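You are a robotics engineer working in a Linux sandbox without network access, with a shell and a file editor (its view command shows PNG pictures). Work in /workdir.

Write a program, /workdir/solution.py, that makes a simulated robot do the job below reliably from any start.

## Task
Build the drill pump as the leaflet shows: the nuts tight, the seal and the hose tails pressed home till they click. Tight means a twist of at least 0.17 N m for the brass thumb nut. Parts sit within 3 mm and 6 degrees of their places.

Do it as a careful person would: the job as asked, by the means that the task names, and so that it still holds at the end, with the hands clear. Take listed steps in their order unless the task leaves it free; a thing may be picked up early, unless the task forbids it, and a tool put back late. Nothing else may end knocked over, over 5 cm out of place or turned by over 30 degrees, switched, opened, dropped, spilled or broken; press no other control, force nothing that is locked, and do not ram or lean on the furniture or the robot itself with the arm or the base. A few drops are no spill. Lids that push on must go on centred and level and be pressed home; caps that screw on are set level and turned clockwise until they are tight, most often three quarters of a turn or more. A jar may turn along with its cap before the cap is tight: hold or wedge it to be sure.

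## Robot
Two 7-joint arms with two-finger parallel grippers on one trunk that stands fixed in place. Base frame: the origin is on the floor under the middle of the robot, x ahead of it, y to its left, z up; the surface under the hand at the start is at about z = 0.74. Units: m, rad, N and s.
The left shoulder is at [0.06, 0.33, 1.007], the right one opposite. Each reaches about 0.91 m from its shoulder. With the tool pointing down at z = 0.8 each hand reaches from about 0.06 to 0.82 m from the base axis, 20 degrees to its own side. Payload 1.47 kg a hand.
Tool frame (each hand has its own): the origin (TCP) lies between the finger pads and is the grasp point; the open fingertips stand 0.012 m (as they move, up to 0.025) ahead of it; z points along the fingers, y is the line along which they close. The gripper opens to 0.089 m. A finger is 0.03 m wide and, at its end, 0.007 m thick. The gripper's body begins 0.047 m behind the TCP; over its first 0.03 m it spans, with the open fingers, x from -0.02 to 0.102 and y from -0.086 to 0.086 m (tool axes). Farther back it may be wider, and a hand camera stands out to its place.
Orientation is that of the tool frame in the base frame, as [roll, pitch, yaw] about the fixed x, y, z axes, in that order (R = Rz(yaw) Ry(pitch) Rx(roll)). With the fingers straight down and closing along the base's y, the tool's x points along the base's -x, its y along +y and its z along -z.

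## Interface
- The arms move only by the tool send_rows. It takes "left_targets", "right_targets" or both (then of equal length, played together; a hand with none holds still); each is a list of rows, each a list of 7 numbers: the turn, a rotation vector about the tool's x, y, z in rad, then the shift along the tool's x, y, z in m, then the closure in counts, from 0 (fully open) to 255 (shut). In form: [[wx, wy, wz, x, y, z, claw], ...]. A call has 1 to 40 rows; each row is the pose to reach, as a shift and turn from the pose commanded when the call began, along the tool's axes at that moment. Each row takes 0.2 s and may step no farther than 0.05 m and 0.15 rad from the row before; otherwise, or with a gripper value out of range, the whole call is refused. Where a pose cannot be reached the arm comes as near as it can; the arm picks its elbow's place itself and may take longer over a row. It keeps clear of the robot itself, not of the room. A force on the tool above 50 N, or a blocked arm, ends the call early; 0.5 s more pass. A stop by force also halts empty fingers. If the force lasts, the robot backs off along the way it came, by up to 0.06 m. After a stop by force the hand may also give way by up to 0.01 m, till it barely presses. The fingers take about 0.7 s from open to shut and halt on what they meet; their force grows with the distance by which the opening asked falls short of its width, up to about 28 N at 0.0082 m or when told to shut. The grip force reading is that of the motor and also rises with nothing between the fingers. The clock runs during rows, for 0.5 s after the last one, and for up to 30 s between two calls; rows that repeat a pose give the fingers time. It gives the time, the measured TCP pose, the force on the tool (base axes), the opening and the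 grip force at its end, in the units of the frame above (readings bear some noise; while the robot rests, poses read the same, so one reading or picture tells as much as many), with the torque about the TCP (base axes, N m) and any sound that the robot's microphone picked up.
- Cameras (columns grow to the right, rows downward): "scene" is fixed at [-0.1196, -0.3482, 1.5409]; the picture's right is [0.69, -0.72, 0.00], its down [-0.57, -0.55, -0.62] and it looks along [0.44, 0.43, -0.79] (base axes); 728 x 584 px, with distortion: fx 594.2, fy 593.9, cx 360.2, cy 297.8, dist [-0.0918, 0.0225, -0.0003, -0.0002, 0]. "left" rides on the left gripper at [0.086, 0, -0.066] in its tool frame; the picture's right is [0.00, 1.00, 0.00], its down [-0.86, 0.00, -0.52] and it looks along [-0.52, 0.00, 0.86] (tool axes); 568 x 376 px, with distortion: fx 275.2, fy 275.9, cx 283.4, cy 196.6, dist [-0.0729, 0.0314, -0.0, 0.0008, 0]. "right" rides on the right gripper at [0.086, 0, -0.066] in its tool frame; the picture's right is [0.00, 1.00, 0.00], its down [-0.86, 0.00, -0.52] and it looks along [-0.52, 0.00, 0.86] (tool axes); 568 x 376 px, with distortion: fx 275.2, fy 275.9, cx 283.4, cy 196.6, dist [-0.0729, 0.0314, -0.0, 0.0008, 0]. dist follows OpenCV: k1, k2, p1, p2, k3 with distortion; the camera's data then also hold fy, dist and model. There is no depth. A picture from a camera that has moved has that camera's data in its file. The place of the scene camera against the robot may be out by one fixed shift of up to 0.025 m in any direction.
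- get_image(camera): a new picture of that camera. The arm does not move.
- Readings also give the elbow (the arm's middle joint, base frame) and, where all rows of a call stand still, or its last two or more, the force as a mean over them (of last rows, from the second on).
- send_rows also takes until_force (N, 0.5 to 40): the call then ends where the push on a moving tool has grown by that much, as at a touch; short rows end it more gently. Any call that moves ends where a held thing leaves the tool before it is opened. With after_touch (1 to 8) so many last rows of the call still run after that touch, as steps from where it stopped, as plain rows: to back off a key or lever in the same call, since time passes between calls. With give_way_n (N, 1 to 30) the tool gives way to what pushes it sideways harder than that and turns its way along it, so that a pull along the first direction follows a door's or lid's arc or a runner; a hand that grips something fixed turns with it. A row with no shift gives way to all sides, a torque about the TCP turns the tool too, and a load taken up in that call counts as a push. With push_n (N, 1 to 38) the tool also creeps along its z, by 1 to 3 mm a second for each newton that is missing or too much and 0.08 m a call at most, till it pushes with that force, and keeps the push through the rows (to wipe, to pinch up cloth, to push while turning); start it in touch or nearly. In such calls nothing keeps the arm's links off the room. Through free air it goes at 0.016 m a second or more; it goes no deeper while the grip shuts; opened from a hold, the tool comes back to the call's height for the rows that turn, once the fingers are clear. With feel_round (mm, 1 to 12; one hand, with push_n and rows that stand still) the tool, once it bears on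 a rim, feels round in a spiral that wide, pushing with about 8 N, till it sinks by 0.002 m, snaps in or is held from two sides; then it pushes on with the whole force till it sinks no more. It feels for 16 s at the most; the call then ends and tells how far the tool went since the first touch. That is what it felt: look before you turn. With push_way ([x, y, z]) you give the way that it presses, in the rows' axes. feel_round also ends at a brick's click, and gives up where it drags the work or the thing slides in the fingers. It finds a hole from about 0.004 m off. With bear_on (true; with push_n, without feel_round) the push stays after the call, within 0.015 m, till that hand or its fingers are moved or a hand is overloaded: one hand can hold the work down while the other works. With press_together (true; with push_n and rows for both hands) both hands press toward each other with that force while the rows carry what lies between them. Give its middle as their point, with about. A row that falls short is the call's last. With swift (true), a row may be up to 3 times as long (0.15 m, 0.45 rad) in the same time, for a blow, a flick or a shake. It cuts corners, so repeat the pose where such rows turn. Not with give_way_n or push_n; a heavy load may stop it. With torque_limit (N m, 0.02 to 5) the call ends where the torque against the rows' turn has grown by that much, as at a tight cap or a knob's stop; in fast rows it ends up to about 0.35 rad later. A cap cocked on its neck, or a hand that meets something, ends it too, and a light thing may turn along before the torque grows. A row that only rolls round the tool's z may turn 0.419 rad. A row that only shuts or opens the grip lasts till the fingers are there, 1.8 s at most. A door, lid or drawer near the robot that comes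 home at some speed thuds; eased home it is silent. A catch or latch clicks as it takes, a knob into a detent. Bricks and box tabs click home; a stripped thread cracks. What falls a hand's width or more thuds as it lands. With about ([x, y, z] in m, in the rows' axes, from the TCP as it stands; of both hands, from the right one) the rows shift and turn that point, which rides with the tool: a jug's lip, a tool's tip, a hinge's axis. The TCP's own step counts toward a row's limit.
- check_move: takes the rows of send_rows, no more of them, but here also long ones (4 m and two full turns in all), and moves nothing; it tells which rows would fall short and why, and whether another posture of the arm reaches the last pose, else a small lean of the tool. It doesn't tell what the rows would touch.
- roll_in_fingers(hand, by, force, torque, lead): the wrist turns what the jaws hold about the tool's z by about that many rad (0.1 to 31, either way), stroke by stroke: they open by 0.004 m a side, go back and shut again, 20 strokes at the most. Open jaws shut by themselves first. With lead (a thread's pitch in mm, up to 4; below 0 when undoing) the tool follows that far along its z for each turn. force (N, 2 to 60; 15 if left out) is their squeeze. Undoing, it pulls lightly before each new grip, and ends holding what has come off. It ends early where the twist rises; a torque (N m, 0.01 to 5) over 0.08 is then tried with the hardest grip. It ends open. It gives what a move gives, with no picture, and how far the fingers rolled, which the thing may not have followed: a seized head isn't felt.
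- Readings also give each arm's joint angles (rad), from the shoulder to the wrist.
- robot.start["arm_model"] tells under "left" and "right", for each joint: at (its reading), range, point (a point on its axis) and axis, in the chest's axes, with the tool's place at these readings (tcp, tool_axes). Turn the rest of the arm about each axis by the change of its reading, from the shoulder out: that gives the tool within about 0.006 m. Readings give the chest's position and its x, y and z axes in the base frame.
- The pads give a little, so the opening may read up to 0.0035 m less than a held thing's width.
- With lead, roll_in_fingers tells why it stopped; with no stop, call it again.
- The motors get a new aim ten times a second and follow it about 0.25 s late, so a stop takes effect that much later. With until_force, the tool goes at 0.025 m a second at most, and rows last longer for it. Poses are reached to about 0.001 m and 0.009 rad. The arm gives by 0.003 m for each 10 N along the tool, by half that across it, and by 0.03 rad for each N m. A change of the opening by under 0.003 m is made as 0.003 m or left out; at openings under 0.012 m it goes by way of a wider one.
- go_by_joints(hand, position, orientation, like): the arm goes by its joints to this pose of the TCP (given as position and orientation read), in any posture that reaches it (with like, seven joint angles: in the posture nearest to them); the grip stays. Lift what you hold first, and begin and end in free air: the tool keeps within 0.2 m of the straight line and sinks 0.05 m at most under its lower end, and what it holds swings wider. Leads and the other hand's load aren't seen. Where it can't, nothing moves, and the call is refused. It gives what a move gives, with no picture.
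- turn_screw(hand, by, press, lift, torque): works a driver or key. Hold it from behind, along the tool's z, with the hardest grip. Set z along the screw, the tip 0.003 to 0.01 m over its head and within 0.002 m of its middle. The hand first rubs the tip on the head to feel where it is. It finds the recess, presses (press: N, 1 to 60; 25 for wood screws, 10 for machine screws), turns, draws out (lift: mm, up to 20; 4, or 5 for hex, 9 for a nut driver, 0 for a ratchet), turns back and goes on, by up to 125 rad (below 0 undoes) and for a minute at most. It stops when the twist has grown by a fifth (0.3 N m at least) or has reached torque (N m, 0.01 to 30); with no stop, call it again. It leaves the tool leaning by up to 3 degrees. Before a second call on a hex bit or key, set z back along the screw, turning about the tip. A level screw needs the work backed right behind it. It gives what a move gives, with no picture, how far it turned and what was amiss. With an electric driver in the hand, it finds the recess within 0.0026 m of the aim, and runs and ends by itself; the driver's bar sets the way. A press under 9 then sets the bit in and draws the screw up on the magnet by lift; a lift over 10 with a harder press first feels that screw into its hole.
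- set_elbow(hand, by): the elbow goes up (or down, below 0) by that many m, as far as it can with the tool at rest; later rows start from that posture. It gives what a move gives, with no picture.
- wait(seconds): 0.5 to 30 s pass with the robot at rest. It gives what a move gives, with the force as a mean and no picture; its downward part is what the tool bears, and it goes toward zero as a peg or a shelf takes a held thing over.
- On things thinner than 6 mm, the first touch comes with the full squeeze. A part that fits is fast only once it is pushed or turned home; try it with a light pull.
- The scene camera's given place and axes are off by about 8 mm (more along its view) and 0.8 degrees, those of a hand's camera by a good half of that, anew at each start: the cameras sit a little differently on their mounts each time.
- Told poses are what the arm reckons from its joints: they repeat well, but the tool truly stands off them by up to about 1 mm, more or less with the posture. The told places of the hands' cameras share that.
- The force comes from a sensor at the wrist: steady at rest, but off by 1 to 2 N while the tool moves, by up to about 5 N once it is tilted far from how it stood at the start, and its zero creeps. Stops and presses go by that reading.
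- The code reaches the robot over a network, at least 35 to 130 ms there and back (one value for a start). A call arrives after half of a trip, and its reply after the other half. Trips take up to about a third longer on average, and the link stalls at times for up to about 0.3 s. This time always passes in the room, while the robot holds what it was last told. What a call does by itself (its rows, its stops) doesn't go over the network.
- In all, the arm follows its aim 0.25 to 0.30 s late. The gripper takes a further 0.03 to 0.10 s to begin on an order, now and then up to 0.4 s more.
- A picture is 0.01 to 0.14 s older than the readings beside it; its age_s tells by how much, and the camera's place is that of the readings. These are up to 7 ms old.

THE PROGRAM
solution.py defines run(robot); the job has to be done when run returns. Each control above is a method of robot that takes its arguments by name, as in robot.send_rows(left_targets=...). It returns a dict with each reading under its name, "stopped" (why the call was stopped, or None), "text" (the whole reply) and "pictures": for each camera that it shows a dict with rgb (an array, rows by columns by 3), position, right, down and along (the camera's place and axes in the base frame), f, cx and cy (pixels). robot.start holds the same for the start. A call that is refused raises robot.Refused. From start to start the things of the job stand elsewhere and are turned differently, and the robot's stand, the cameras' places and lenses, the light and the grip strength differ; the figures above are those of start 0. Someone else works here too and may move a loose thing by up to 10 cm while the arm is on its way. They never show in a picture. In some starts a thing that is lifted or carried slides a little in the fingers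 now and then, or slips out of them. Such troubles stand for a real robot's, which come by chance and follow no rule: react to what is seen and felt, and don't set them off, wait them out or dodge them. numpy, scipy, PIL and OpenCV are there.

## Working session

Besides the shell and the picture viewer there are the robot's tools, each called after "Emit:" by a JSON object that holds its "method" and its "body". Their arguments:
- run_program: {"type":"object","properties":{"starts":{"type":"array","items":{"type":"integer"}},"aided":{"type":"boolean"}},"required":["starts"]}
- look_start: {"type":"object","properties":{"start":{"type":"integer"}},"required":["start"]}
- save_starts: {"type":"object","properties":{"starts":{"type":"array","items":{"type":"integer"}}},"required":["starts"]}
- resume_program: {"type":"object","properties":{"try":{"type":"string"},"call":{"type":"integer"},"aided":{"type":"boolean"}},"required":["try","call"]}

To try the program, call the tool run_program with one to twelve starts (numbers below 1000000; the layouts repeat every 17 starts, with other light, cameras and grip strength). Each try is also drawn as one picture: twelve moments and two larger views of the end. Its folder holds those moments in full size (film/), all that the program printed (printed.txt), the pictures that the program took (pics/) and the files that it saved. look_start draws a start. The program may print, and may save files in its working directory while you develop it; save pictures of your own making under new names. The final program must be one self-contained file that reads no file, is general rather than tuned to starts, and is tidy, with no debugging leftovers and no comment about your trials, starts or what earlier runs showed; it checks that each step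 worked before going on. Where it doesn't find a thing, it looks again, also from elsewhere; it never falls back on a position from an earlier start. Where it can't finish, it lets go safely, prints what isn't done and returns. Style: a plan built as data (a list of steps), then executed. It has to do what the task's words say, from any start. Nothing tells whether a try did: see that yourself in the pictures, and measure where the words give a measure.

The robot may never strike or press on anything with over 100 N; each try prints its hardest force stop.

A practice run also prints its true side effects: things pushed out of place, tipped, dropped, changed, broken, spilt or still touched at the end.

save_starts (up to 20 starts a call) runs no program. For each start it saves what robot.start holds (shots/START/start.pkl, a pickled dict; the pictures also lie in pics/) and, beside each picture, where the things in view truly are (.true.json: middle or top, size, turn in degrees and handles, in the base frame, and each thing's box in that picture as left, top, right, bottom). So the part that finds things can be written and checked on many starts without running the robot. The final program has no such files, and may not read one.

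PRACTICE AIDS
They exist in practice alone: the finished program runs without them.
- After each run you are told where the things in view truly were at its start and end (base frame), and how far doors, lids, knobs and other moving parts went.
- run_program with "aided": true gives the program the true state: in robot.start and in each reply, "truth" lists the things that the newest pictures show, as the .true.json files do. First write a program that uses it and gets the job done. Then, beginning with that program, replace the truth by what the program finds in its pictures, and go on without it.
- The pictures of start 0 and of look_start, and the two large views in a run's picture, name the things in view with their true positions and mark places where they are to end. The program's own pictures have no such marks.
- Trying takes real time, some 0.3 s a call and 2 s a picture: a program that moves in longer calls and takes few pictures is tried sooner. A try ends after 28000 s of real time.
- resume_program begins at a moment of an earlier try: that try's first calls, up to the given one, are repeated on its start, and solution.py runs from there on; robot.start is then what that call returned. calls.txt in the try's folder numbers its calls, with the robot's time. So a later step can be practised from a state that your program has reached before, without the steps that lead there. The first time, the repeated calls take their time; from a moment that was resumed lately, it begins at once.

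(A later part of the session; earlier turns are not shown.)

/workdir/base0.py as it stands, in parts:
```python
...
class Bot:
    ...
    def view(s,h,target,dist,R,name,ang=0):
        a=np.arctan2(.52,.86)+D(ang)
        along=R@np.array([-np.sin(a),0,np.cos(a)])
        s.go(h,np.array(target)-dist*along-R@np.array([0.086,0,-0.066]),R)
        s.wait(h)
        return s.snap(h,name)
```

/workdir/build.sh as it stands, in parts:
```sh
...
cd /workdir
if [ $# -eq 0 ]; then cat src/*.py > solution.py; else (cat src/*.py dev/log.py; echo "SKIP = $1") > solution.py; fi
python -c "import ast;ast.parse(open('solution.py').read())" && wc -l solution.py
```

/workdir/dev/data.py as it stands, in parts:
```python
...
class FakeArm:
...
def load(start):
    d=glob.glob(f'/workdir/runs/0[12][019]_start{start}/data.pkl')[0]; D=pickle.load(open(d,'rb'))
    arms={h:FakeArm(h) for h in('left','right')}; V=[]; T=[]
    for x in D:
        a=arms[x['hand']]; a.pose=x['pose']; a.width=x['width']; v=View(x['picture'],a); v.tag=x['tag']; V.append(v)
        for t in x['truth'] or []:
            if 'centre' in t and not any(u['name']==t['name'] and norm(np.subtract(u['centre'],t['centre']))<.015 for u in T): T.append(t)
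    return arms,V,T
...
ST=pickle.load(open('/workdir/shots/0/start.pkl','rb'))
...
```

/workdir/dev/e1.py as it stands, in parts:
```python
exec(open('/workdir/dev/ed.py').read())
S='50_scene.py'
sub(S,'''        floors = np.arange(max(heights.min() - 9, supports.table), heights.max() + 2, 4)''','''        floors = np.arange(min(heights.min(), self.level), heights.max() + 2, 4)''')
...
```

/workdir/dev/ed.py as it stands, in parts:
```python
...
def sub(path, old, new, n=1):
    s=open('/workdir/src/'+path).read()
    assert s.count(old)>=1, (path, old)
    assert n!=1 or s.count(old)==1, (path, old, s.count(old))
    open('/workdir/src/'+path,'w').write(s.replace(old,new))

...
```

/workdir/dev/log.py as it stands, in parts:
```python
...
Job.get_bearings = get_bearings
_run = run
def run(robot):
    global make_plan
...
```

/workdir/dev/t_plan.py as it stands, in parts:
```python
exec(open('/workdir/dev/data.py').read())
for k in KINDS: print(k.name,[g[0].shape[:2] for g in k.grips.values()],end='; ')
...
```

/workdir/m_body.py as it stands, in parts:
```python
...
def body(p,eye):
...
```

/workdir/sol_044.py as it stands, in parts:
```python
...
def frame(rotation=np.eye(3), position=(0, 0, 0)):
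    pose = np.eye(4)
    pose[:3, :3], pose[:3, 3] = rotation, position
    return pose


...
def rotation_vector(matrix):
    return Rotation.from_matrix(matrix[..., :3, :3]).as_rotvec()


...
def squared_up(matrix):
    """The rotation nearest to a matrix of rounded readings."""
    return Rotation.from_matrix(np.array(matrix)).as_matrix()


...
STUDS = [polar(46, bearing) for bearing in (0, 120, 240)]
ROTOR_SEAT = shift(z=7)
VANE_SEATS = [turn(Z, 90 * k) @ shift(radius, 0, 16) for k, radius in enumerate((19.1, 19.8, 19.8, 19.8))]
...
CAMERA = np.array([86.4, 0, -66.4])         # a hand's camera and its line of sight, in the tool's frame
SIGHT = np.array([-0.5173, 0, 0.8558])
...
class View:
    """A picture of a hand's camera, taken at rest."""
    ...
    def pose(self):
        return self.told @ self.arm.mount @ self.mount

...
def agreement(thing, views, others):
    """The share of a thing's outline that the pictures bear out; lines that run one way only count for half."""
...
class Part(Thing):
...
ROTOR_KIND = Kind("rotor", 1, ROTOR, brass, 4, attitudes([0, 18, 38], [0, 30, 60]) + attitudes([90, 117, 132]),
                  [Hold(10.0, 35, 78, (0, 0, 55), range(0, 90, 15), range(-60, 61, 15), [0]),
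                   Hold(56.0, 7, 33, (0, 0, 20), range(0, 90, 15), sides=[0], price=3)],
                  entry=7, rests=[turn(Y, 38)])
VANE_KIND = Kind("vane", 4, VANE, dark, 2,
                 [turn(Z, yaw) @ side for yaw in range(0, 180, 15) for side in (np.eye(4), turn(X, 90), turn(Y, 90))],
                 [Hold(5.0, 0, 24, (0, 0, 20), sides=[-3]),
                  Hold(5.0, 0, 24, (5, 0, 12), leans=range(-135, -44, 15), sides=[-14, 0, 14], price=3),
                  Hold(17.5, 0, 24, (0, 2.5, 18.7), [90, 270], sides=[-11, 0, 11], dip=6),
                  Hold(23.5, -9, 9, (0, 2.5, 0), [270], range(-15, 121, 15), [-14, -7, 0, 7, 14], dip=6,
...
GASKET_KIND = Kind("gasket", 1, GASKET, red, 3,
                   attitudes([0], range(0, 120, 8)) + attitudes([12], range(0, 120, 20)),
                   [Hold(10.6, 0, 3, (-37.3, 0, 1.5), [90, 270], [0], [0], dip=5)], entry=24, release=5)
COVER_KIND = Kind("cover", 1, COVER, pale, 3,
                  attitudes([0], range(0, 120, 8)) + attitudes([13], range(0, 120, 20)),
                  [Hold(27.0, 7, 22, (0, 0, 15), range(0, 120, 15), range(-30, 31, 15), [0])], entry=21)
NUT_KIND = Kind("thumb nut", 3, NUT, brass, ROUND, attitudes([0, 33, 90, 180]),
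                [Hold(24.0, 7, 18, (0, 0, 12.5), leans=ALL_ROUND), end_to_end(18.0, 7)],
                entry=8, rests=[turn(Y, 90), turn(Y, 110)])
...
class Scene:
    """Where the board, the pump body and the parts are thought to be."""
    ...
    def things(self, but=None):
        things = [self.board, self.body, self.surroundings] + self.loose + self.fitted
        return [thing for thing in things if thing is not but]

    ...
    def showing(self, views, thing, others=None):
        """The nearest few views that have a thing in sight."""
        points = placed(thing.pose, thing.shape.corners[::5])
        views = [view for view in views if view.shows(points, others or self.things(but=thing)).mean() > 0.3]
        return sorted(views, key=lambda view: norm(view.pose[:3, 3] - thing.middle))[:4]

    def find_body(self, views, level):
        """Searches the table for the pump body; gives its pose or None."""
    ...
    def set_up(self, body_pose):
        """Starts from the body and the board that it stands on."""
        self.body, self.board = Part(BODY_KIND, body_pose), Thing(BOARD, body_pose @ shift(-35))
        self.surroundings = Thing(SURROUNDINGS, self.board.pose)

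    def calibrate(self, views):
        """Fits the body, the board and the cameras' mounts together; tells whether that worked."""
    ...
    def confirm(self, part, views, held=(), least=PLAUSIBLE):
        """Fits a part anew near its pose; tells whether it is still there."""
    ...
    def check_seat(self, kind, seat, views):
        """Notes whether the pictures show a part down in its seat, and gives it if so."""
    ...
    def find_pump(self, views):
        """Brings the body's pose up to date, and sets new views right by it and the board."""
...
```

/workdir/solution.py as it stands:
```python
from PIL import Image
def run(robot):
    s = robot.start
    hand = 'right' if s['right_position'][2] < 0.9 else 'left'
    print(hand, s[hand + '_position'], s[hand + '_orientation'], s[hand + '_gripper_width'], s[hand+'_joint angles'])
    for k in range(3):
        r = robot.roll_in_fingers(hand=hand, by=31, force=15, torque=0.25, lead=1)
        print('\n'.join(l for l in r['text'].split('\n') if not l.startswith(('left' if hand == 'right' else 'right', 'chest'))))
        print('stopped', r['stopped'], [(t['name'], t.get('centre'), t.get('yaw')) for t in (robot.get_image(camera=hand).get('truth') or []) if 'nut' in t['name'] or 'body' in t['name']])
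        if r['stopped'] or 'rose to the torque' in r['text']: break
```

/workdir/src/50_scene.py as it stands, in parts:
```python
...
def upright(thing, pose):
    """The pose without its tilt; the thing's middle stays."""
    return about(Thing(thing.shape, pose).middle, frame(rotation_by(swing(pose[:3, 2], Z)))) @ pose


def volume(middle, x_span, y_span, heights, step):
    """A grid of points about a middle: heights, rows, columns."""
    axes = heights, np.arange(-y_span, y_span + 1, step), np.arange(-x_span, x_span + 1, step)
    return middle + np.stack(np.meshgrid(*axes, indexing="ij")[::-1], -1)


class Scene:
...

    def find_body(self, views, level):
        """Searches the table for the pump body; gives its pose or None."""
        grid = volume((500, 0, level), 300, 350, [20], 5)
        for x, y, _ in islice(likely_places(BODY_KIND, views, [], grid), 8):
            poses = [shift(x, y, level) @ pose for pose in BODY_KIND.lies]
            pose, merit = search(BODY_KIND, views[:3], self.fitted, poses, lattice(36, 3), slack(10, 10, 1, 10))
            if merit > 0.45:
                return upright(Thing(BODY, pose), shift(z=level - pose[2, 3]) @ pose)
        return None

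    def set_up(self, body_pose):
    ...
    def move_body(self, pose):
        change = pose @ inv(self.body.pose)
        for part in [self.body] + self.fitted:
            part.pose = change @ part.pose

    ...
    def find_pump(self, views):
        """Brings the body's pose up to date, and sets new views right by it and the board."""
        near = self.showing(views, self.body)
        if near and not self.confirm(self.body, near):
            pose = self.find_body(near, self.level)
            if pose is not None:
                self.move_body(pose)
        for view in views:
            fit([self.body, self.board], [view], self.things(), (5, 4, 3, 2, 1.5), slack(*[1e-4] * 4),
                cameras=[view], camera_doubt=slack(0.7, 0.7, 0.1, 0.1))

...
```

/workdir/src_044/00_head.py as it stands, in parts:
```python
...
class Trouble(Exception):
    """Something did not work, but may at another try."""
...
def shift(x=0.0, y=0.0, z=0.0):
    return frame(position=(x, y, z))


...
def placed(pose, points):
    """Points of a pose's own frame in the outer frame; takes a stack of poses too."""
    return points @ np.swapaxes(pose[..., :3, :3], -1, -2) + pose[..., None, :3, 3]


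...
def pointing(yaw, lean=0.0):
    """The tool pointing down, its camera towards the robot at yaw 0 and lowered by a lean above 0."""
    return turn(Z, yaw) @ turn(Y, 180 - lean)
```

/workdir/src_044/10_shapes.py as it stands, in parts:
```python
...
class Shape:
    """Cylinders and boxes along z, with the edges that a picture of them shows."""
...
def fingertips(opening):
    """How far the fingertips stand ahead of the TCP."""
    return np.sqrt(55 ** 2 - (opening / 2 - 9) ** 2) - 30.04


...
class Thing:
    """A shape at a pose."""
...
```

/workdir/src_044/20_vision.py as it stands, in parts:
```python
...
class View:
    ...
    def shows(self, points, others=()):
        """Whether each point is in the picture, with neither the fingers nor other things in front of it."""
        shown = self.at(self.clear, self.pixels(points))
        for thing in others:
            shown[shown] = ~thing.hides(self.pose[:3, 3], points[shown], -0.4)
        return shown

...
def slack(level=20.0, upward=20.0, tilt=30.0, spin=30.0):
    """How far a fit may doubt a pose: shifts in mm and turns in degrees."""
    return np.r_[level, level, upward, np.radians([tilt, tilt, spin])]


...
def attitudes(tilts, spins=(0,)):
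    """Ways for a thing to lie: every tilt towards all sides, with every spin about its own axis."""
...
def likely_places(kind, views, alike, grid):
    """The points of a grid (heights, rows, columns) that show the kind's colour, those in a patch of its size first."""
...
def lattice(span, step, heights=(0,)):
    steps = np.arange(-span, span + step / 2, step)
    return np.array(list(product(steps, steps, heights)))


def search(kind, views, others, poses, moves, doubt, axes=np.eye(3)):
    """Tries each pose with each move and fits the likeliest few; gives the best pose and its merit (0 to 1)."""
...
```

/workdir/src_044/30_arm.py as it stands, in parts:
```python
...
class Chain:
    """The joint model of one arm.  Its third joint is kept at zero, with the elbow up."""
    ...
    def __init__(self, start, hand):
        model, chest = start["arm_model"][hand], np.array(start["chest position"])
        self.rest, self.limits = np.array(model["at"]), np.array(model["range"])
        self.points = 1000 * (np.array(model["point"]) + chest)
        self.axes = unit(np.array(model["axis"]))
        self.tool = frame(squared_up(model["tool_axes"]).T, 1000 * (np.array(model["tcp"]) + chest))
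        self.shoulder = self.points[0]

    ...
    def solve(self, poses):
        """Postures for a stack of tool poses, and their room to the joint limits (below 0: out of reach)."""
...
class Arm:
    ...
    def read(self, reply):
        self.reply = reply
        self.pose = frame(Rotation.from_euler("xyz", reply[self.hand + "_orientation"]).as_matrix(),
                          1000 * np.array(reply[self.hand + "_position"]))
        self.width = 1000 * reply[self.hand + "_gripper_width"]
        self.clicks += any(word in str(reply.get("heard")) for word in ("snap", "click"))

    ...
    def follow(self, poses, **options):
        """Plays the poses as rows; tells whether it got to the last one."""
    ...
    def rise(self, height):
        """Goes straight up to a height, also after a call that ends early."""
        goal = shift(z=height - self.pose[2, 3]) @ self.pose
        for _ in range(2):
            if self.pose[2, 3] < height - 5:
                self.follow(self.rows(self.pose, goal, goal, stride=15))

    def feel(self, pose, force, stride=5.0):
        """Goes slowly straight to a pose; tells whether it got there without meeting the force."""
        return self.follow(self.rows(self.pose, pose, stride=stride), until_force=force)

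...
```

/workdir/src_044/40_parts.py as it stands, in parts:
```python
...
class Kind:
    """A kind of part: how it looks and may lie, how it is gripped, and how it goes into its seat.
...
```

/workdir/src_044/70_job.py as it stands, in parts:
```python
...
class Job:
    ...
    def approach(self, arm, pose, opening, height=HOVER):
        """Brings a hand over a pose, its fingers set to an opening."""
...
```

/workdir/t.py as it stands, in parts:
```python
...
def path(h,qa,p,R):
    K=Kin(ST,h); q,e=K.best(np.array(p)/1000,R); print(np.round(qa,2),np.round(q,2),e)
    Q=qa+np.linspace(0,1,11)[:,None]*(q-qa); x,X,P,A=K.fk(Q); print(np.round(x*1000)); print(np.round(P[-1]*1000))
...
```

```bash
cd /workdir && cp sol_044.py solution.py; ls runs/044_start141/pics/*.png | sed 's/.*\///' | awk -F_ '$1>=325 && $1<=560' | tr '\n' ' '; sed -n '393,470p' runs/044_start141/calls.txt | awk '{printf "%s:%s:%s ", $1,$2,substr($4,1,4)}'; cat runs/044_start141/pics/375_right.json | head -c 600
```

```text
325_right.png 329_right.png 338_right.png 346_right.png 350_right.png 360_right.png 364_right.png 375_right.png 382_right.png 385_right.png 393_right.png 397_right.png 409_right.png 416_right.png 419_right.png 432_right.png 434_right.png 436_right.png 438_right.png 440_right.png 443_left.png 445_left.png 447_left.png 449_left.png 451_left.png 465_left.png 467_left.png 469_left.png 471_left.png 473_left.png 476_right.png 478_right.png 480_right.png 482_right.png 484_right.png 489_right.png 498_right.png 500_right.png 502_right.png 504_right.png 506_right.png 509_left.png 511_left.png 513_left.png 515_left.png 517_left.png 521_left.png 531_left.png 533_left.png 535_left.png 537_left.png 539_left.png 542_right.png 544_right.png 546_right.png 548_right.png 550_right.png 555_right.png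 393:1160.4:go_b 394:1160.5:get_ 395:1164.1:go_b 396:1167.4:go_b 397:1167.4:get_ 398:1169.9:go_b 399:1170.0:get_ 400:1175.2:go_b 401:1175.2:get_ 402:1177.2:go_b 403:1177.2:get_ 404:1179.8:go_b 405:1179.8:get_ 406:1211.2:send 407:1211.3:chec 408:1216.7:send 409:1218.3:send 410:1219.5:send 411:1220.7:send 412:1221.9:send 413:1225.1:send 414:1228.3:send 415:1230.3:send 416:1231.7:send 417:1233.5:go_b 418:1233.5:get_ 419:1236.0:go_b 420:1236.1:get_ 421:1241.3:go_b 422:1241.3:get_ 423:1243.3:go_b 424:1243.4:get_ 425:1245.9:go_b 426:1246.0:get_ 427:1249.5:go_b 428:1252.8:go_b 429:1252.8:get_ 430:1255.3:go_b 431:1255.3:get_ 432:1260.5:go_b 433:1260.6:get_ 434:1263.3:go_b 435:1263.4:get_ 436:1266.5:go_b 437:1266.6:get_ 438:1282.5:send 439:1282.6:chec 440:1288.2:send 441:1288.2:get_ 442:1288.4:chec 443:1289.6:send 444:1290.8:send 445:1293.6:send 446:1294.8:send 447:1296.7:send 448:1297.9:send 449:1299.1:go_b 450:1299.1:get_ 451:1301.5:go_b 452:1301.6:get_ 453:1306.8:go_b 454:1306.8:get_ 455:1308.9:go_b 456:1309.0:get_ 457:1311.4:go_b 458:1311.5:get_ 459:1315.0:go_b 460:1319.0:go_b 461:1319.1:get_ 462:1321.6:go_b 463:1321.7:get_ 464:1326.9:go_b 465:1326.9:get_ 466:1328.9:go_b 467:1329.0:get_ 468:1331.3:go_b 469:1331.4:get_ 470:1345.8:send {"position": [0.4794, 0.0827, 0.9034], "right": [0.6983, -0.7158, 0.0013], "down": [-0.4954, -0.4819, 0.7227], "along": [-0.5168, -0.5052, -0.6911], "f": 275.2, "cx": 283.4, "cy": 196.6, "fy": 275.9, "dist": [-0.0729, 0.0314, -0.0, 0.0008, 0], "model": "radial", "age_s": 0.045}
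```

```bash
cd /workdir && python - <<'E'
from PIL import Image, ImageDraw
n=['419_right','432_right','438_right','443_left','465_left','489_right','498_right','521_left']
im=Image.new('RGB',(568*2,376*4))
for k,x in enumerate(n):
    a=Image.open(f'runs/044_start141/pics/{x}.png').convert('RGB'); ImageDraw.Draw(a).text((4,4),x,fill=(255,255,0)); im.paste(a,(568*(k%2),376*(k//2)))
im.save('v/a.png')
E
```

```text
(no output)
```

View /workdir/v/a.png

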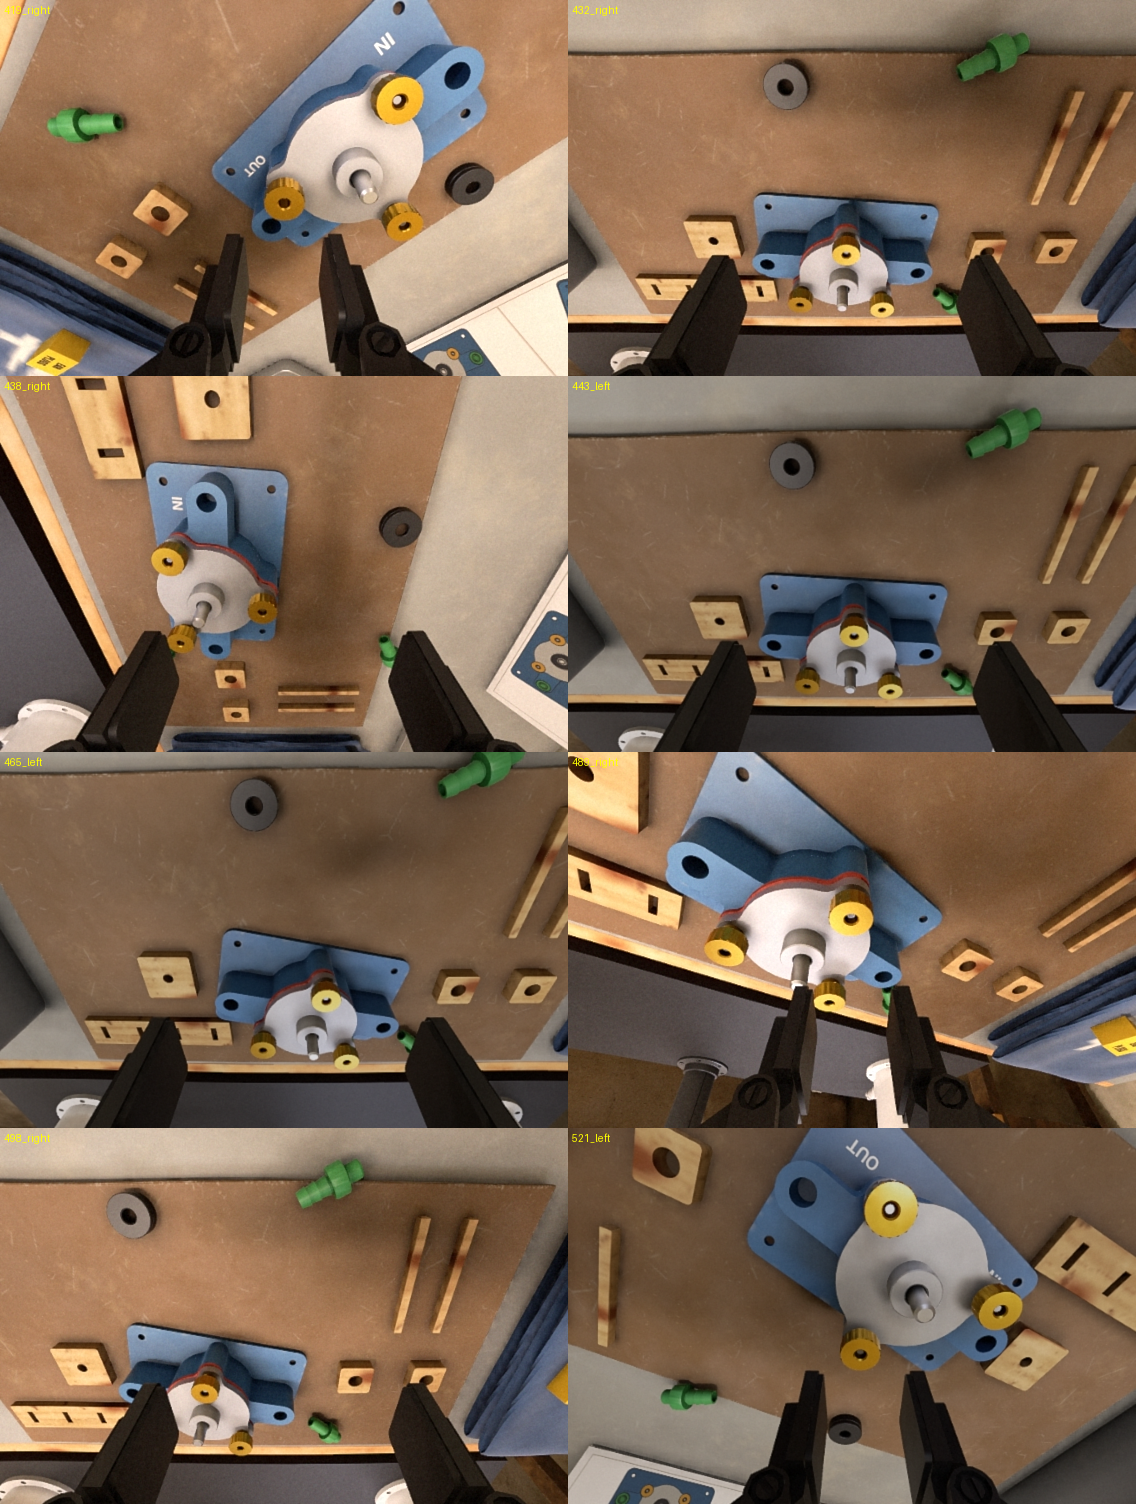

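```bash
cd /workdir && python - <<'E'
import glob,re,numpy as np,pickle
exec(open('/workdir/dev/data.py').read())
ch={h[0]:Chain(ST,h) for h in('left','right')}
rows=[]
for f in sorted(glob.glob('runs/0[2-4]*/log.txt')):
    prev=None
    for l in open(f):
        if l.startswith('=='): prev=None; n=0
        m=re.match(r'\s+t(\d+) (\w) by31 at \[(.*?)\] w(\S+) F\[(.*?)\] j3 (\S+)(.*)',l)
        if m:
            p=np.array(eval(m[3])); a,_=ch[m[2]].solve((shift(*p)@pointing(0))[None])
            rows.append((f.split('/')[1],m[2],p,None if prev is None else np.hypot(*(p-prev)[:2]),a[0,1],float(m[6]),eval(m[5]),m[7][:130])); prev=p
print(len(rows))
d=[r for r in rows if r[3] is not None]
for r in sorted(d,key=lambda r:-r[3])[:10]: print(r[0],r[1],r[2],'drift %.1f j2 %.2f j3 %.2f'%r[3:6],r[6],r[7])
import collections
print(collections.Counter(re.sub(r'[\d.]+','',r[7]) for r in rows))
print(np.histogram([r[4] for r in rows],np.arange(-.4,1.1,.1)))
for lo in np.arange(-.3,.9,.1):
    s=[r for r in rows if lo<=r[4]<lo+.1]
    if s: print('%.1f'%lo,len(s),'j3 range',min(r[5] for r in s),max(r[5] for r in s),'drift',max([r[3] for r in s if r[3] is not None]+[0]).__round__(1))
print(ST['arm_model']['right']['range'])
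E
```

```text
692
030_start45 l [549.2 -14.2 833.9] drift 8.3 j2 0.57 j3 0.76 (-0.6, -1.9, -0.4)  fingers rolled: 15.708
034_start60 r [ 405.4 -114.8  832.9] drift 6.2 j2 0.01 j3 0.28 (0.1, -0.2, -0.1)  fingers rolled: 15.533
034_start64 l [508.2  33.2 849.2] drift 4.8 j2 0.36 j3 0.28 (-1.6, 0.7, 1.6)  FORCE fingers rolled: 12.566
031_start47 l [503.  110.  832.5] drift 3.5 j2 0.27 j3 1.41 (-0.1, -0.1, 0.0)  fingers rolled: 2.915 stopped: the twist at the wrist rose to the torque asked for
031_start54 r [ 492.8 -111.9  836.5] drift 3.2 j2 0.23 j3 -0.95 (-0.4, 0.0, 0.5)  fingers rolled: 18.85
030_start44 r [449.9   7.6 834.3] drift 3.0 j2 0.32 j3 -0.97 (-0.1, 0.0, 0.7)  fingers rolled: 18.85
030_start37 r [ 491.2 -114.   835.8] drift 2.9 j2 0.22 j3 -1.06 (-0.2, 0.5, 0.1)  fingers rolled: 15.708
038_start85 r [400.7 -25.5 831.5] drift 2.9 j2 0.16 j3 -1.06 (-0.4, -1.1, -0.8)  fingers rolled: 15.708
040_start107 l [401.1   7.3 836. ] drift 2.6 j2 0.19 j3 0.66 (-1.6, 2.7, -0.8)  fingers rolled: 17.872 stopped: the twist at the wrist rose to the torque asked for
038_start88 l [575.1 -80.3 833.4] drift 2.6 j2 0.79 j3 -0.37 (-2.0, 1.6, 0.3)  fingers rolled: 0.035 stopped: the twist at the wrist rose to the torque asked for
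Counter({' fingers rolled: ': 425, ' fingers rolled:  stopped: the twist at the wrist rose to the torque asked for': 263, ' fingers rolled:  stopped: the jaws are shut, and hold nothing': 3, ' FORCE fingers rolled: ': 1})
(array([  0,   0,   0,  10,  26,  77, 131, 140, 156,  87,  42,  13,  10,
         0]), array([-4.00000000e-01, -3.00000000e-01, -2.00000000e-01, -1.00000000e-01,
       -1.11022302e-16,  1.00000000e-01,  2.00000000e-01,  3.00000000e-01,
        4.00000000e-01,  5.00000000e-01,  6.00000000e-01,  7.00000000e-01,
        8.00000000e-01,  9.00000000e-01,  1.00000000e+00]))
-0.1 10 j3 range 0.03 0.377 drift 0.9
0.0 26 j3 range 0.187 0.496 drift 6.2
0.1 77 j3 range -1.058 1.344 drift 2.9
0.2 131 j3 range -1.066 1.408 drift 3.5
0.3 140 j3 range -0.969 1.038 drift 4.8
0.4 156 j3 range -0.833 0.899 drift 2.5
0.5 87 j3 range -0.693 0.838 drift 8.3
0.6 42 j3 range -0.49 0.728 drift 1.9
0.7 13 j3 range -0.447 0.651 drift 2.6
0.8 10 j3 range -0.377 0.651 drift 1.9
[[-3.05433, 3.05433], [-2.02458, 2.05949], [-3.05433, 3.05433], [-0.05236, 3.15905], [-3.05433, 3.05433], [-1.65806, 3.10669], [-3.05433, 3.05433]]
```

```bash
cd /workdir; for r in runs/044_start1*; do echo -n "$(basename $r): "; awk '{if($4=="roll_in_fingers") printf "%.0f ", $2-p; p=$2}' $r/calls.txt; echo; done
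```

```text
044_start139: 62 69 20 61 70 20 62 71 70 
044_start140: 60 69 23 60 70 23 62 76 
044_start141: 62 74 60 68 32 61 83 
044_start142: 62 60 34 62 85 63 78 
044_start143: 61 59 33 62 68 21 68 76 
044_start144: 62 60 33 62 85 60 69 22 
044_start145: 61 69 19 63 75 59 69 32 
044_start146: 60 68 19 61 68 20 60 69 21 
044_start147: 62 59 33 61 69 23 61 60 33 
044_start148: 63 59 33 60 68 20 61 70 31 
044_start149: 61 78 61 75 62 76 
044_start150: 61 68 20 60 69 22 63 60 34 
```

```bash
cd /workdir; cat > solution.py <<'E'
def run(robot):
    s = robot.start
    print(s['text']); print('stopped', s.get('stopped'))
    print([(t['name'], t.get('centre'), t.get('yaw')) for t in (robot.get_image(camera='right').get('truth') or []) if 'nut' in t['name'] or 'body' in t['name']])
E
```

```text
(no output)
```

Emit:
{"method": "resume_program", "body": {"try": "044_start141", "call": 381, "aided": true}}

```text
start 141: the program ran to its end; ended at 1142 s after 1 calls; force stops 0; side effects: none; picture: runs/046_start141/film.png
truly, at the start (base frame, m): pump rotor middle [0.37, 0.167, 0.791], turned -170.0 degrees; pump vane middle [0.29, 0.22, 0.764], turned 0.0 degrees; pump vane middle [0.29, 0.175, 0.764], turned 0.0 degrees; pump vane middle [0.29, 0.13, 0.764], turned 0.0 degrees; pump vane middle [0.29, 0.085, 0.764], turned 0.0 degrees; pump gasket middle [0.477, -0.235, 0.763], turned -90.0 degrees; pump cover middle [0.541, 0.2, 0.763], turned -123.0 degrees; brass thumb nut middle [0.549, -0.076, 0.761], turned -44.0 degrees; brass thumb nut middle [0.272, 0.015, 0.761], turned -105.0 degrees; brass thumb nut middle [0.278, -0.029, 0.761], turned -63.0 degrees; shaft seal middle [0.531, 0.022, 0.758], turned 141.0 degrees; hose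 tail middle [0.546, -0.136, 0.764], turned 117.0 degrees; hose tail middle [0.28, -0.14, 0.764], turned 47.0 degrees; blue work t-shirt middle [0.449, 0.406, 0.79], its own corners (two of the hem, then the upper outer ends) [[0.406, 0.308, 0.746], [0.425, 0.34, 0.745], [0.489, 0.31, 0.774], [0.474, 0.31, 0.748]], the middle of its top edge [0.47, 0.465, 0.822], 12% lying open; grey laundry tub middle [0.455, 0.41, 0.782], turned -90.0 degrees; pump body middle [0.426, -0.03, 0.784], turned -90.0 degrees
truly, at the end (base frame, m): pump rotor middle [0.363, -0.021, 0.798], turned -96.0 degrees; pump gasket middle [0.371, -0.022, 0.794], turned -94.0 degrees; pump cover middle [0.36, -0.015, 0.806], turned 25.0 degrees; brass thumb nut middle [0.409, -0.025, 0.811], turned -9.0 degrees; brass thumb nut middle [0.344, 0.02, 0.811], turned -161.0 degrees; brass thumb nut middle [0.337, -0.059, 0.812], turned -156.0 degrees; shaft seal middle [0.531, 0.022, 0.758], turned 141.0 degrees; hose tail middle [0.553, -0.134, 0.764], turned 28.0 degrees; hose tail middle [0.276, -0.154, 0.765], turned -42.0 degrees; pump body middle [0.364, -0.022, 0.784], turned -95.0 degrees; pump parts board middle [0.39, -0.03, 0.753], turned -90.0 degrees; earplug box middle [0.375, -0.415, 0.791], turned -98.0 degrees; chalk reel middle [0.495, -0.416, 0.794], turned -78.0 degrees; drill pump leaflet middle [0.819, -0.027, 0.873], turned -88.0 degrees; steel tray middle [0.675, -0.39, 0.751], turned -90.0 degrees; folded blue work t-shirt middle [0.421, -0.494, 0.749], turned -91.0 degrees
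time_s: 1141.8
left_position: [0.1205, 0.7605, 1.0203]
left_orientation: [-3.14, -0.002, 1.571]
left_force: [-0.1, 0.4, -0.6]
left_mean force: [-0.12, 0.42, -0.6]
left_torque: [-0.07, 0.0, -0.01]
left_gripper_width: 0.0888
left_gripper_force: 0.0
left_joint angles: [-1.405, -0.147, -0.024, 2.047, -0.005, 1.239, 0.143]
left_elbow: [0.0598, 0.339, 1.305]
right_position: [0.4022, -0.0698, 0.8327]
right_orientation: [-3.133, 0.004, 1.092]
right_force: [-0.2, 0.4, -0.6]
right_mean force: [-0.23, 0.4, -0.74]
right_torque: [-0.07, -0.04, 0.01]
right_gripper_width: 0.0
right_gripper_force: 19.9
right_joint angles: [0.307, 0.091, 0.342, 2.365, -0.038, 0.698, -0.415]
right_elbow: [0.1268, -0.29, 1.2941]
chest position: [-0.0, 0.0001, 1.007]
chest axes: [[1.0, 0.0, 0.0], [0.0, 1.0, 0.0], [0.0, 0.0, 1.0]]
fingers rolled: 12.566
strokes: 5
stopped: the grip shut on nothing
stopped the grip shut on nothing
[('brass thumb nut', [0.409, -0.025, 0.811], -9.0), ('brass thumb nut', [0.344, 0.02, 0.811], -161.0), ('brass thumb nut', [0.337, -0.059, 0.812], -156.0), ('pump body', [0.364, -0.022, 0.784], -95.0)]
```

```bash
cd /workdir && cp sol_044.py solution.py; cat > dev/pics.py <<'E'
# views from a try's pics folder
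exec(open('/workdir/dev/data.py').read())
def pic_names(run): return sorted(os.path.basename(f)[:-4] for f in glob.glob(f'/workdir/runs/{run}/pics/*.png') if not os.path.basename(f).startswith('000'))
def mk_arms():
    arms={h:FakeArm(h) for h in('left','right')}
    for h,a in arms.items(): a.chain=Chain(ST,h); a.side=1 if h=='left' else -1
    return arms
def pic_view(run,name,arms,width=88.8):
    j=json.load(open(f'/workdir/runs/{run}/pics/{name}.json')); j['rgb']=np.array(Image.open(f'/workdir/runs/{run}/pics/{name}.png').convert('RGB'))
    a=arms[name.split('_')[1]]; R=squared_up([j['right'],j['down'],j['along']]).T
    cam=frame(np.array([[0,1,0],np.cross(SIGHT,[0,1,0]),SIGHT]).T,CAMERA); cam[:3,:3]=squared_up(cam[:3,:3])
    a.pose=frame(R,1000*np.array(j['position']))@inv(cam); a.width=width
    return View(j,a)
def first_scene(run):
    arms=mk_arms(); N=pic_names(run); V=[pic_view(run,n,arms) for n in N[:11]]; sc=Scene(list(arms.values()))
    sc.set_up(sc.find_body(V[:1],752.)); assert sc.calibrate(V); return sc,arms,N
E
cat > dev/t_moved.py <<'E'
exec(open('/workdir/dev/pics.py').read())
run='044_start141'; sc,arms,N=first_scene(run); home=sc.body.pose.copy(); print(home[:3,3].round(1))
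for first in ('432_right','465_left','498_right','531_left'):
    sc.body.pose=home.copy()
    sc.fitted=[Part(k,home@s) for k,s in [(ROTOR_KIND,ROTOR_SEAT)]+[(VANE_KIND,s) for s in VANE_SEATS]+[(GASKET_KIND,shift(z=40)),(COVER_KIND,shift(z=43))]+[(NUT_KIND,shift(*s,50)) for s in STUDS]]
    V=[pic_view(run,n,arms) for n in N[N.index(first):][:10]]; t0=time.time()
    near=sc.showing(V,sc.body); ok=sc.confirm(sc.body,near); print(first,'confirm',ok,round(sc.body.merit,2))
    sc.find_pump(V); print('   ->',sc.body.pose[:3,3].round(1),'yaw %.1f'%np.degrees(rotation_vector(sc.body.pose)[2]),'agreement %.2f'%agreement(sc.body,sc.showing(V,sc.body),sc.things()),'%.0fs'%(time.time()-t0))
    p=sc.check_seat(NUT_KIND,sc.body.pose@shift(*STUDS[2],56),V); print('   nut',p and p.pose[:3,3].round(1))
E
OMP_NUM_THREADS=1 python dev/t_moved.py
```

```text
[424.6 -30.3 752.2]
432_right confirm False 0.13
   -> [424.6 -30.3 752.2] yaw 0.1 agreement 0.08 13s
   nut None
465_left confirm False 0.1
   -> [424.6 -30.3 752.2] yaw 0.1 agreement 0.09 14s
   nut None
498_right confirm False 0.11
   -> [424.6 -30.3 752.2] yaw 0.1 agreement 0.07 14s
   nut None
531_left confirm False 0.1
   -> [424.6 -30.3 752.2] yaw 0.1 agreement 0.08 14s
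   nut None
```

View /workdir/runs/044_start148/film.png

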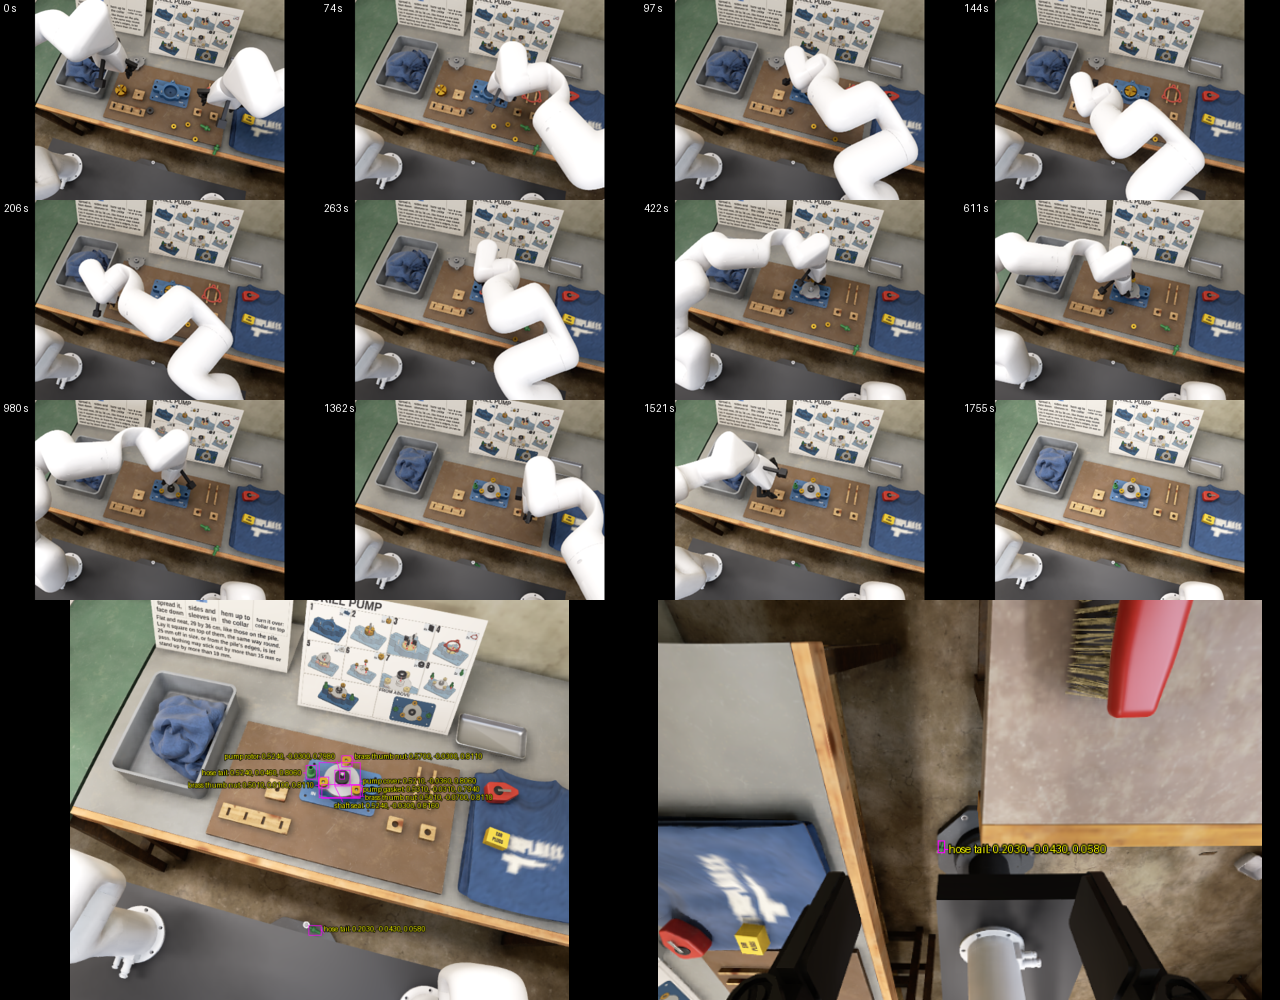

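```bash
cd /workdir && cat > dev/t_moved2.py <<'E'
exec(open('/workdir/dev/pics.py').read())
run='044_start141'; sc,arms,N=first_scene(run); home=sc.body.pose.copy()
fitted=[Part(k,home@s) for k,s in [(ROTOR_KIND,ROTOR_SEAT),(GASKET_KIND,shift(z=40)),(COVER_KIND,shift(z=43))]+[(NUT_KIND,shift(*s,50)) for s in STUDS]]
sol=list(BODY.solids)
for part in fitted:
    o=inv(home)@part.pose
    sol+=[s._replace(centre=placed(o,np.array([s.centre]))[0],bore_at=placed(o,np.array([(*s.bore_at,0)]))[0,:2]) for s in part.shape.solids]
t0=time.time(); K=Kind('pump',1,Shape(sol),blue,1,attitudes([0],range(0,360,6))); K.shape.core=BODY.core; print('%.2f'%(time.time()-t0))
for first in sys.argv[1:]:
    V=[pic_view(run,n,arms) for n in N[N.index(first):][:10]]; near=sc.showing(V,sc.body)
    for name,views in (('near',near),('all',V)):
      for x,y,_ in islice(likely_places(BODY_KIND,views,[],volume((500,0,752),300,350,[20],5)),3):
        out=''
        for kind in (BODY_KIND,K):
            t0=time.time(); poses=[shift(x,y,752)@p for p in kind.lies]
            pose,m=search(kind,sc.showing(V,Thing(BODY,poses[0]),[sc.board])[:3] or V[:1],[],poses,lattice(36,3),slack(10,10,1,10))
            out+=f' | {pose[:3,3].round()} yaw {np.degrees(rotation_vector(pose)[2]):.0f} m{m:.2f} {time.time()-t0:.0f}s'
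        print(first,name,x,y,out,flush=True)
E
export OMP_NUM_THREADS=1; python dev/t_moved2.py 432_right 465_left > /tmp/a.txt 2>&1 & python dev/t_moved2.py 498_right 531_left > /tmp/b.txt 2>&1; wait; cat /tmp/a.txt /tmp/b.txt
```

```text
0.02
432_right near 390 25  | [364. -11. 753.] yaw -5 m0.21 1s | [389.  15. 752.] yaw 55 m0.25 3s
432_right near 315 -350  | [ 346. -382.  753.] yaw -108 m0.22 1s | [ 330. -378.  747.] yaw -90 m0.20 3s
432_right near 360 -100  | [369. -73. 751.] yaw -55 m0.13 1s | [351. -66. 752.] yaw -161 m0.14 3s
432_right all 375 35  | [346.  10. 751.] yaw 126 m0.11 1s | [343.  19. 751.] yaw 114 m0.15 3s
432_right all 365 -95  | [367. -70. 753.] yaw -54 m0.12 1s | [346. -59. 750.] yaw -168 m0.14 3s
432_right all 740 75  | [765.  67. 750.] yaw 2 m0.31 1s | [760.  78. 752.] yaw 11 m0.21 2s
465_left near 380 25  | [355. -12. 750.] yaw -7 m0.23 1s | [374.   2. 753.] yaw -166 m0.22 3s
465_left near 350 -100  | [350. -78. 752.] yaw -65 m0.16 1s | [ 344. -109.  752.] yaw 138 m0.16 3s
465_left near 735 -160  | [ 773. -160.  751.] yaw -179 m0.24 0s | [ 773. -144.  753.] yaw 178 m0.22 1s
465_left all 370 30  | [377.  38. 753.] yaw 23 m0.14 1s | [377.   8. 752.] yaw 54 m0.20 3s
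465_left all 360 -350  | [ 324. -378.  752.] yaw -71 m0.19 0s | [ 334. -394.  745.] yaw 136 m0.26 1s
465_left all 340 -95  | [328. -90. 752.] yaw 114 m0.15 1s | [365. -69. 754.] yaw -72 m0.28 3s
0.02
498_right near 380 20  | [380.  56. 750.] yaw -162 m0.17 1s | [381.  53. 747.] yaw -161 m0.16 3s
498_right near 345 -350  | [ 309. -380.  751.] yaw 90 m0.17 1s | [ 377. -386.  752.] yaw 77 m0.16 3s
498_right near 350 -105  | [313. -81. 752.] yaw 90 m0.13 1s | [316. -76. 752.] yaw 90 m0.13 3s
498_right all 350 -75  | [336. -44. 751.] yaw -156 m0.15 1s | [353. -52. 753.] yaw 23 m0.20 3s
498_right all 745 75  | [760.  84. 751.] yaw -166 m0.29 0s | [766.  85. 747.] yaw 3 m0.22 1s
498_right all 380 50  | [374.  56. 752.] yaw -157 m0.15 1s | [380.  53. 749.] yaw -168 m0.17 3s
531_left near 350 -75  | [361. -43. 753.] yaw 155 m0.13 1s | [365. -69. 753.] yaw -72 m0.21 3s
531_left near 465 -350  | [ 431. -374.  751.] yaw -56 m0.19 0s | [ 430. -369.  751.] yaw -64 m0.18 1s
531_left near 380 50  | [347.  34. 751.] yaw 102 m0.12 1s | [348.  33. 752.] yaw 91 m0.14 3s
531_left all 375 25  | [354. -12. 752.] yaw 169 m0.18 1s | [356.  -5. 751.] yaw 169 m0.15 3s
531_left all 470 -350  | [ 434. -375.  749.] yaw -65 m0.18 0s | [ 438. -361.  756.] yaw -74 m0.22 1s
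531_left all 740 75  | [763.  75. 753.] yaw 0 m0.21 1s | [760.  77. 755.] yaw 4 m0.23 3s
```

```bash
cd /workdir && python - <<'E'
exec(open('/workdir/dev/ed.py').read())
sub('50_scene.py','''    def find_body(self, views, level):
        """Searches the table for the pump body; gives its pose or None."""
        grid = volume((500, 0, level), 300, 350, [20], 5)
        for x, y, _ in islice(likely_places(BODY_KIND, views, [], grid), 8):
            poses = [shift(x, y, level) @ pose for pose in BODY_KIND.lies]
            pose, merit = search(BODY_KIND, views[:3], self.fitted, poses, lattice(36, 3), slack(10, 10, 1, 10))
            if merit > 0.45:
                return upright(Thing(BODY, pose), shift(z=level - pose[2, 3]) @ pose)
        return None
''','''    def pump(self):
        """The body and the round parts that are fitted on it, as one kind of thing."""
        solids = list(BODY.solids)
        for part in self.fitted:
            for solid in filter(attrgetter("is_round"), part.shape.solids):
                centre = placed(inv(self.body.pose) @ part.pose, np.array([solid.centre]))[0]
                solids.append(solid._replace(centre=centre, bore_at=centre[:2]))
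        return Kind("pump", 1, Shape(solids), blue, 1, attitudes([0], range(0, 360, 6))) if self.fitted else BODY_KIND

    def find_body(self, views, level):
        """Searches the table for the pump body, of which a cover leaves only the ends blue; gives its pose or None."""
        kind, grid = self.pump(), volume((500, 0, level), 300, 350, [20], 5)
        steps = sorted(lattice(55 * bool(self.fitted), 55), key=norm)
        for spot, step in product(islice(likely_places(kind, views, [], grid), 8), steps):
            poses = [shift(*(spot + step)[:2], level) @ pose for pose in kind.lies]
            near = sorted(views, key=lambda view: -view.shows(placed(poses[0], BODY.corners)).mean())[:3]
            pose, merit = search(kind, near, [], poses, lattice(36, 3), slack(10, 10, 1, 10))
            if merit > 0.45:
                return upright(Thing(BODY, pose), shift(z=level - pose[2, 3]) @ pose)
        return None
''')
sub('50_scene.py','''        near = self.showing(views, self.body)
        if near and not self.confirm(self.body, near):
            pose = self.find_body(near, self.level)
            if pose is not None:
                self.move_body(pose)
''','''        near = self.showing(views, self.body)
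        if near and not self.confirm(self.body, near):
            pose = self.find_body(views, self.level)
            if pose is None:
                raise Trouble("the pump body is not in sight")
            self.move_body(pose)
            self.confirm(self.body, self.showing(views, self.body) or views)
''')
E
sed -i "s/^for first in ('432_right','465_left','498_right','531_left'):/for first in sys.argv[1:]:/; s/sc.find_pump(V); print/sc.find_pump(V); print('   m%.2f'%sc.body.merit); print/" dev/t_moved.py; ls runs/044_start141/pics/*.png | sed 's/.*\///' | awk -F_ '$1>=555' | head -40 | tr '\n' ' '; export OMP_NUM_THREADS=1; timeout 500 python dev/t_moved.py 432_right 465_left > /tmp/a.txt 2>&1 & timeout 500 python dev/t_moved.py 498_right 531_left > /tmp/b.txt 2>&1; wait; cat /tmp/a.txt /tmp/b.txt
```

```text
555_right.png 567_right.png 574_right.png 576_right.png 578_right.png 580_right.png 582_right.png 585_left.png 587_left.png 589_left.png 591_left.png 593_left.png 598_left.png 613_left.png 615_left.png 617_left.png 619_left.png 621_left.png 624_right.png 626_right.png 628_right.png 630_right.png 632_right.png 637_right.png 648_right.png 657_right.png 659_right.png 661_right.png 663_right.png 665_right.png 668_left.png 670_left.png 672_left.png 674_left.png 676_left.png 679_left.png 681_left.png 683_left.png 685_left.png 687_left.png [424.6 -30.3 752.2]
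432_right confirm False 0.13
   m0.82
   -> [363.1 -21.9 752.6] yaw -4.5 agreement 0.83 16s
   nut [337.2 -59.8 803.6]
465_left confirm False 0.1
   m0.80
   -> [350.4 -23.7 752.7] yaw -11.7 agreement 0.85 17s
   nut [319.9 -58.  803.5]
[424.6 -30.3 752.2]
498_right confirm False 0.11
   m0.80
   -> [350.3 -23.7 752.8] yaw -11.7 agreement 0.83 18s
   nut [319.7 -58.  803.8]
531_left confirm False 0.1
   m0.79
   -> [350.4 -23.8 752.5] yaw -11.7 agreement 0.82 16s
   nut [319.9 -58.1 803.3]
```

```bash
cd /workdir && python - <<'E'
exec(open('/workdir/dev/ed.py').read())
sub('50_scene.py','''            if pose is None:
                raise Trouble("the pump body is not in sight")
            self.move_body(pose)
            self.confirm(self.body, self.showing(views, self.body) or views)
''','''            if pose is not None:
                self.move_body(pose)
            if not self.confirm(self.body, self.showing(views, self.body) or views, least=0.2):
                raise Trouble("the pump body is not in sight")
''')
s=open('dev/log.py').read()
s=s.replace("_run = run\n",'''_do = Job.do
SHOVES = []
def do(self, step):
    if any(w.startswith('SHOVE') and w[5:] in step.words for w in SKIP):
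        sc, arm = self.scene, self.arm; back = (inv(sc.board.pose) @ sc.body.pose)[0, 3] > 50; SHOVES.append(1)
        d = (-1 if back else 1); length = RNG.uniform(30, 62)
        start = sc.body.pose @ shift(-d * 80, RNG.uniform(-12, 12), 20 + fingertips(0)) @ pointing(180 * back)
        try:
            self.approach(arm, start, 0, 90); arm.feel(start, 5)
            arm.follow(arm.rows(arm.pose, shift(d * (22 - 14 * back + length)) @ arm.pose, stride=6), until_force=25)
            arm.follow(arm.rows(arm.pose, shift(-d * 8) @ arm.pose)); arm.rise(BOARD_LEVEL + 165); print('shoved on purpose', round(d * length))
        except Trouble as x: print('no shove', x)
    return _do(self, step)
Job.do = do
_run = run
''')
open('dev/log.py','w').write(s)
E
awk 'length>120' src/*.py; ./build.sh "['vane 2','vane 3','vane 4','nut 2','nut 3','tail 2','SHOVElay the gasket','SHOVEtighten nut 1','SHOVEset hose tail 1']"
```

```text
1973 solution.py
```

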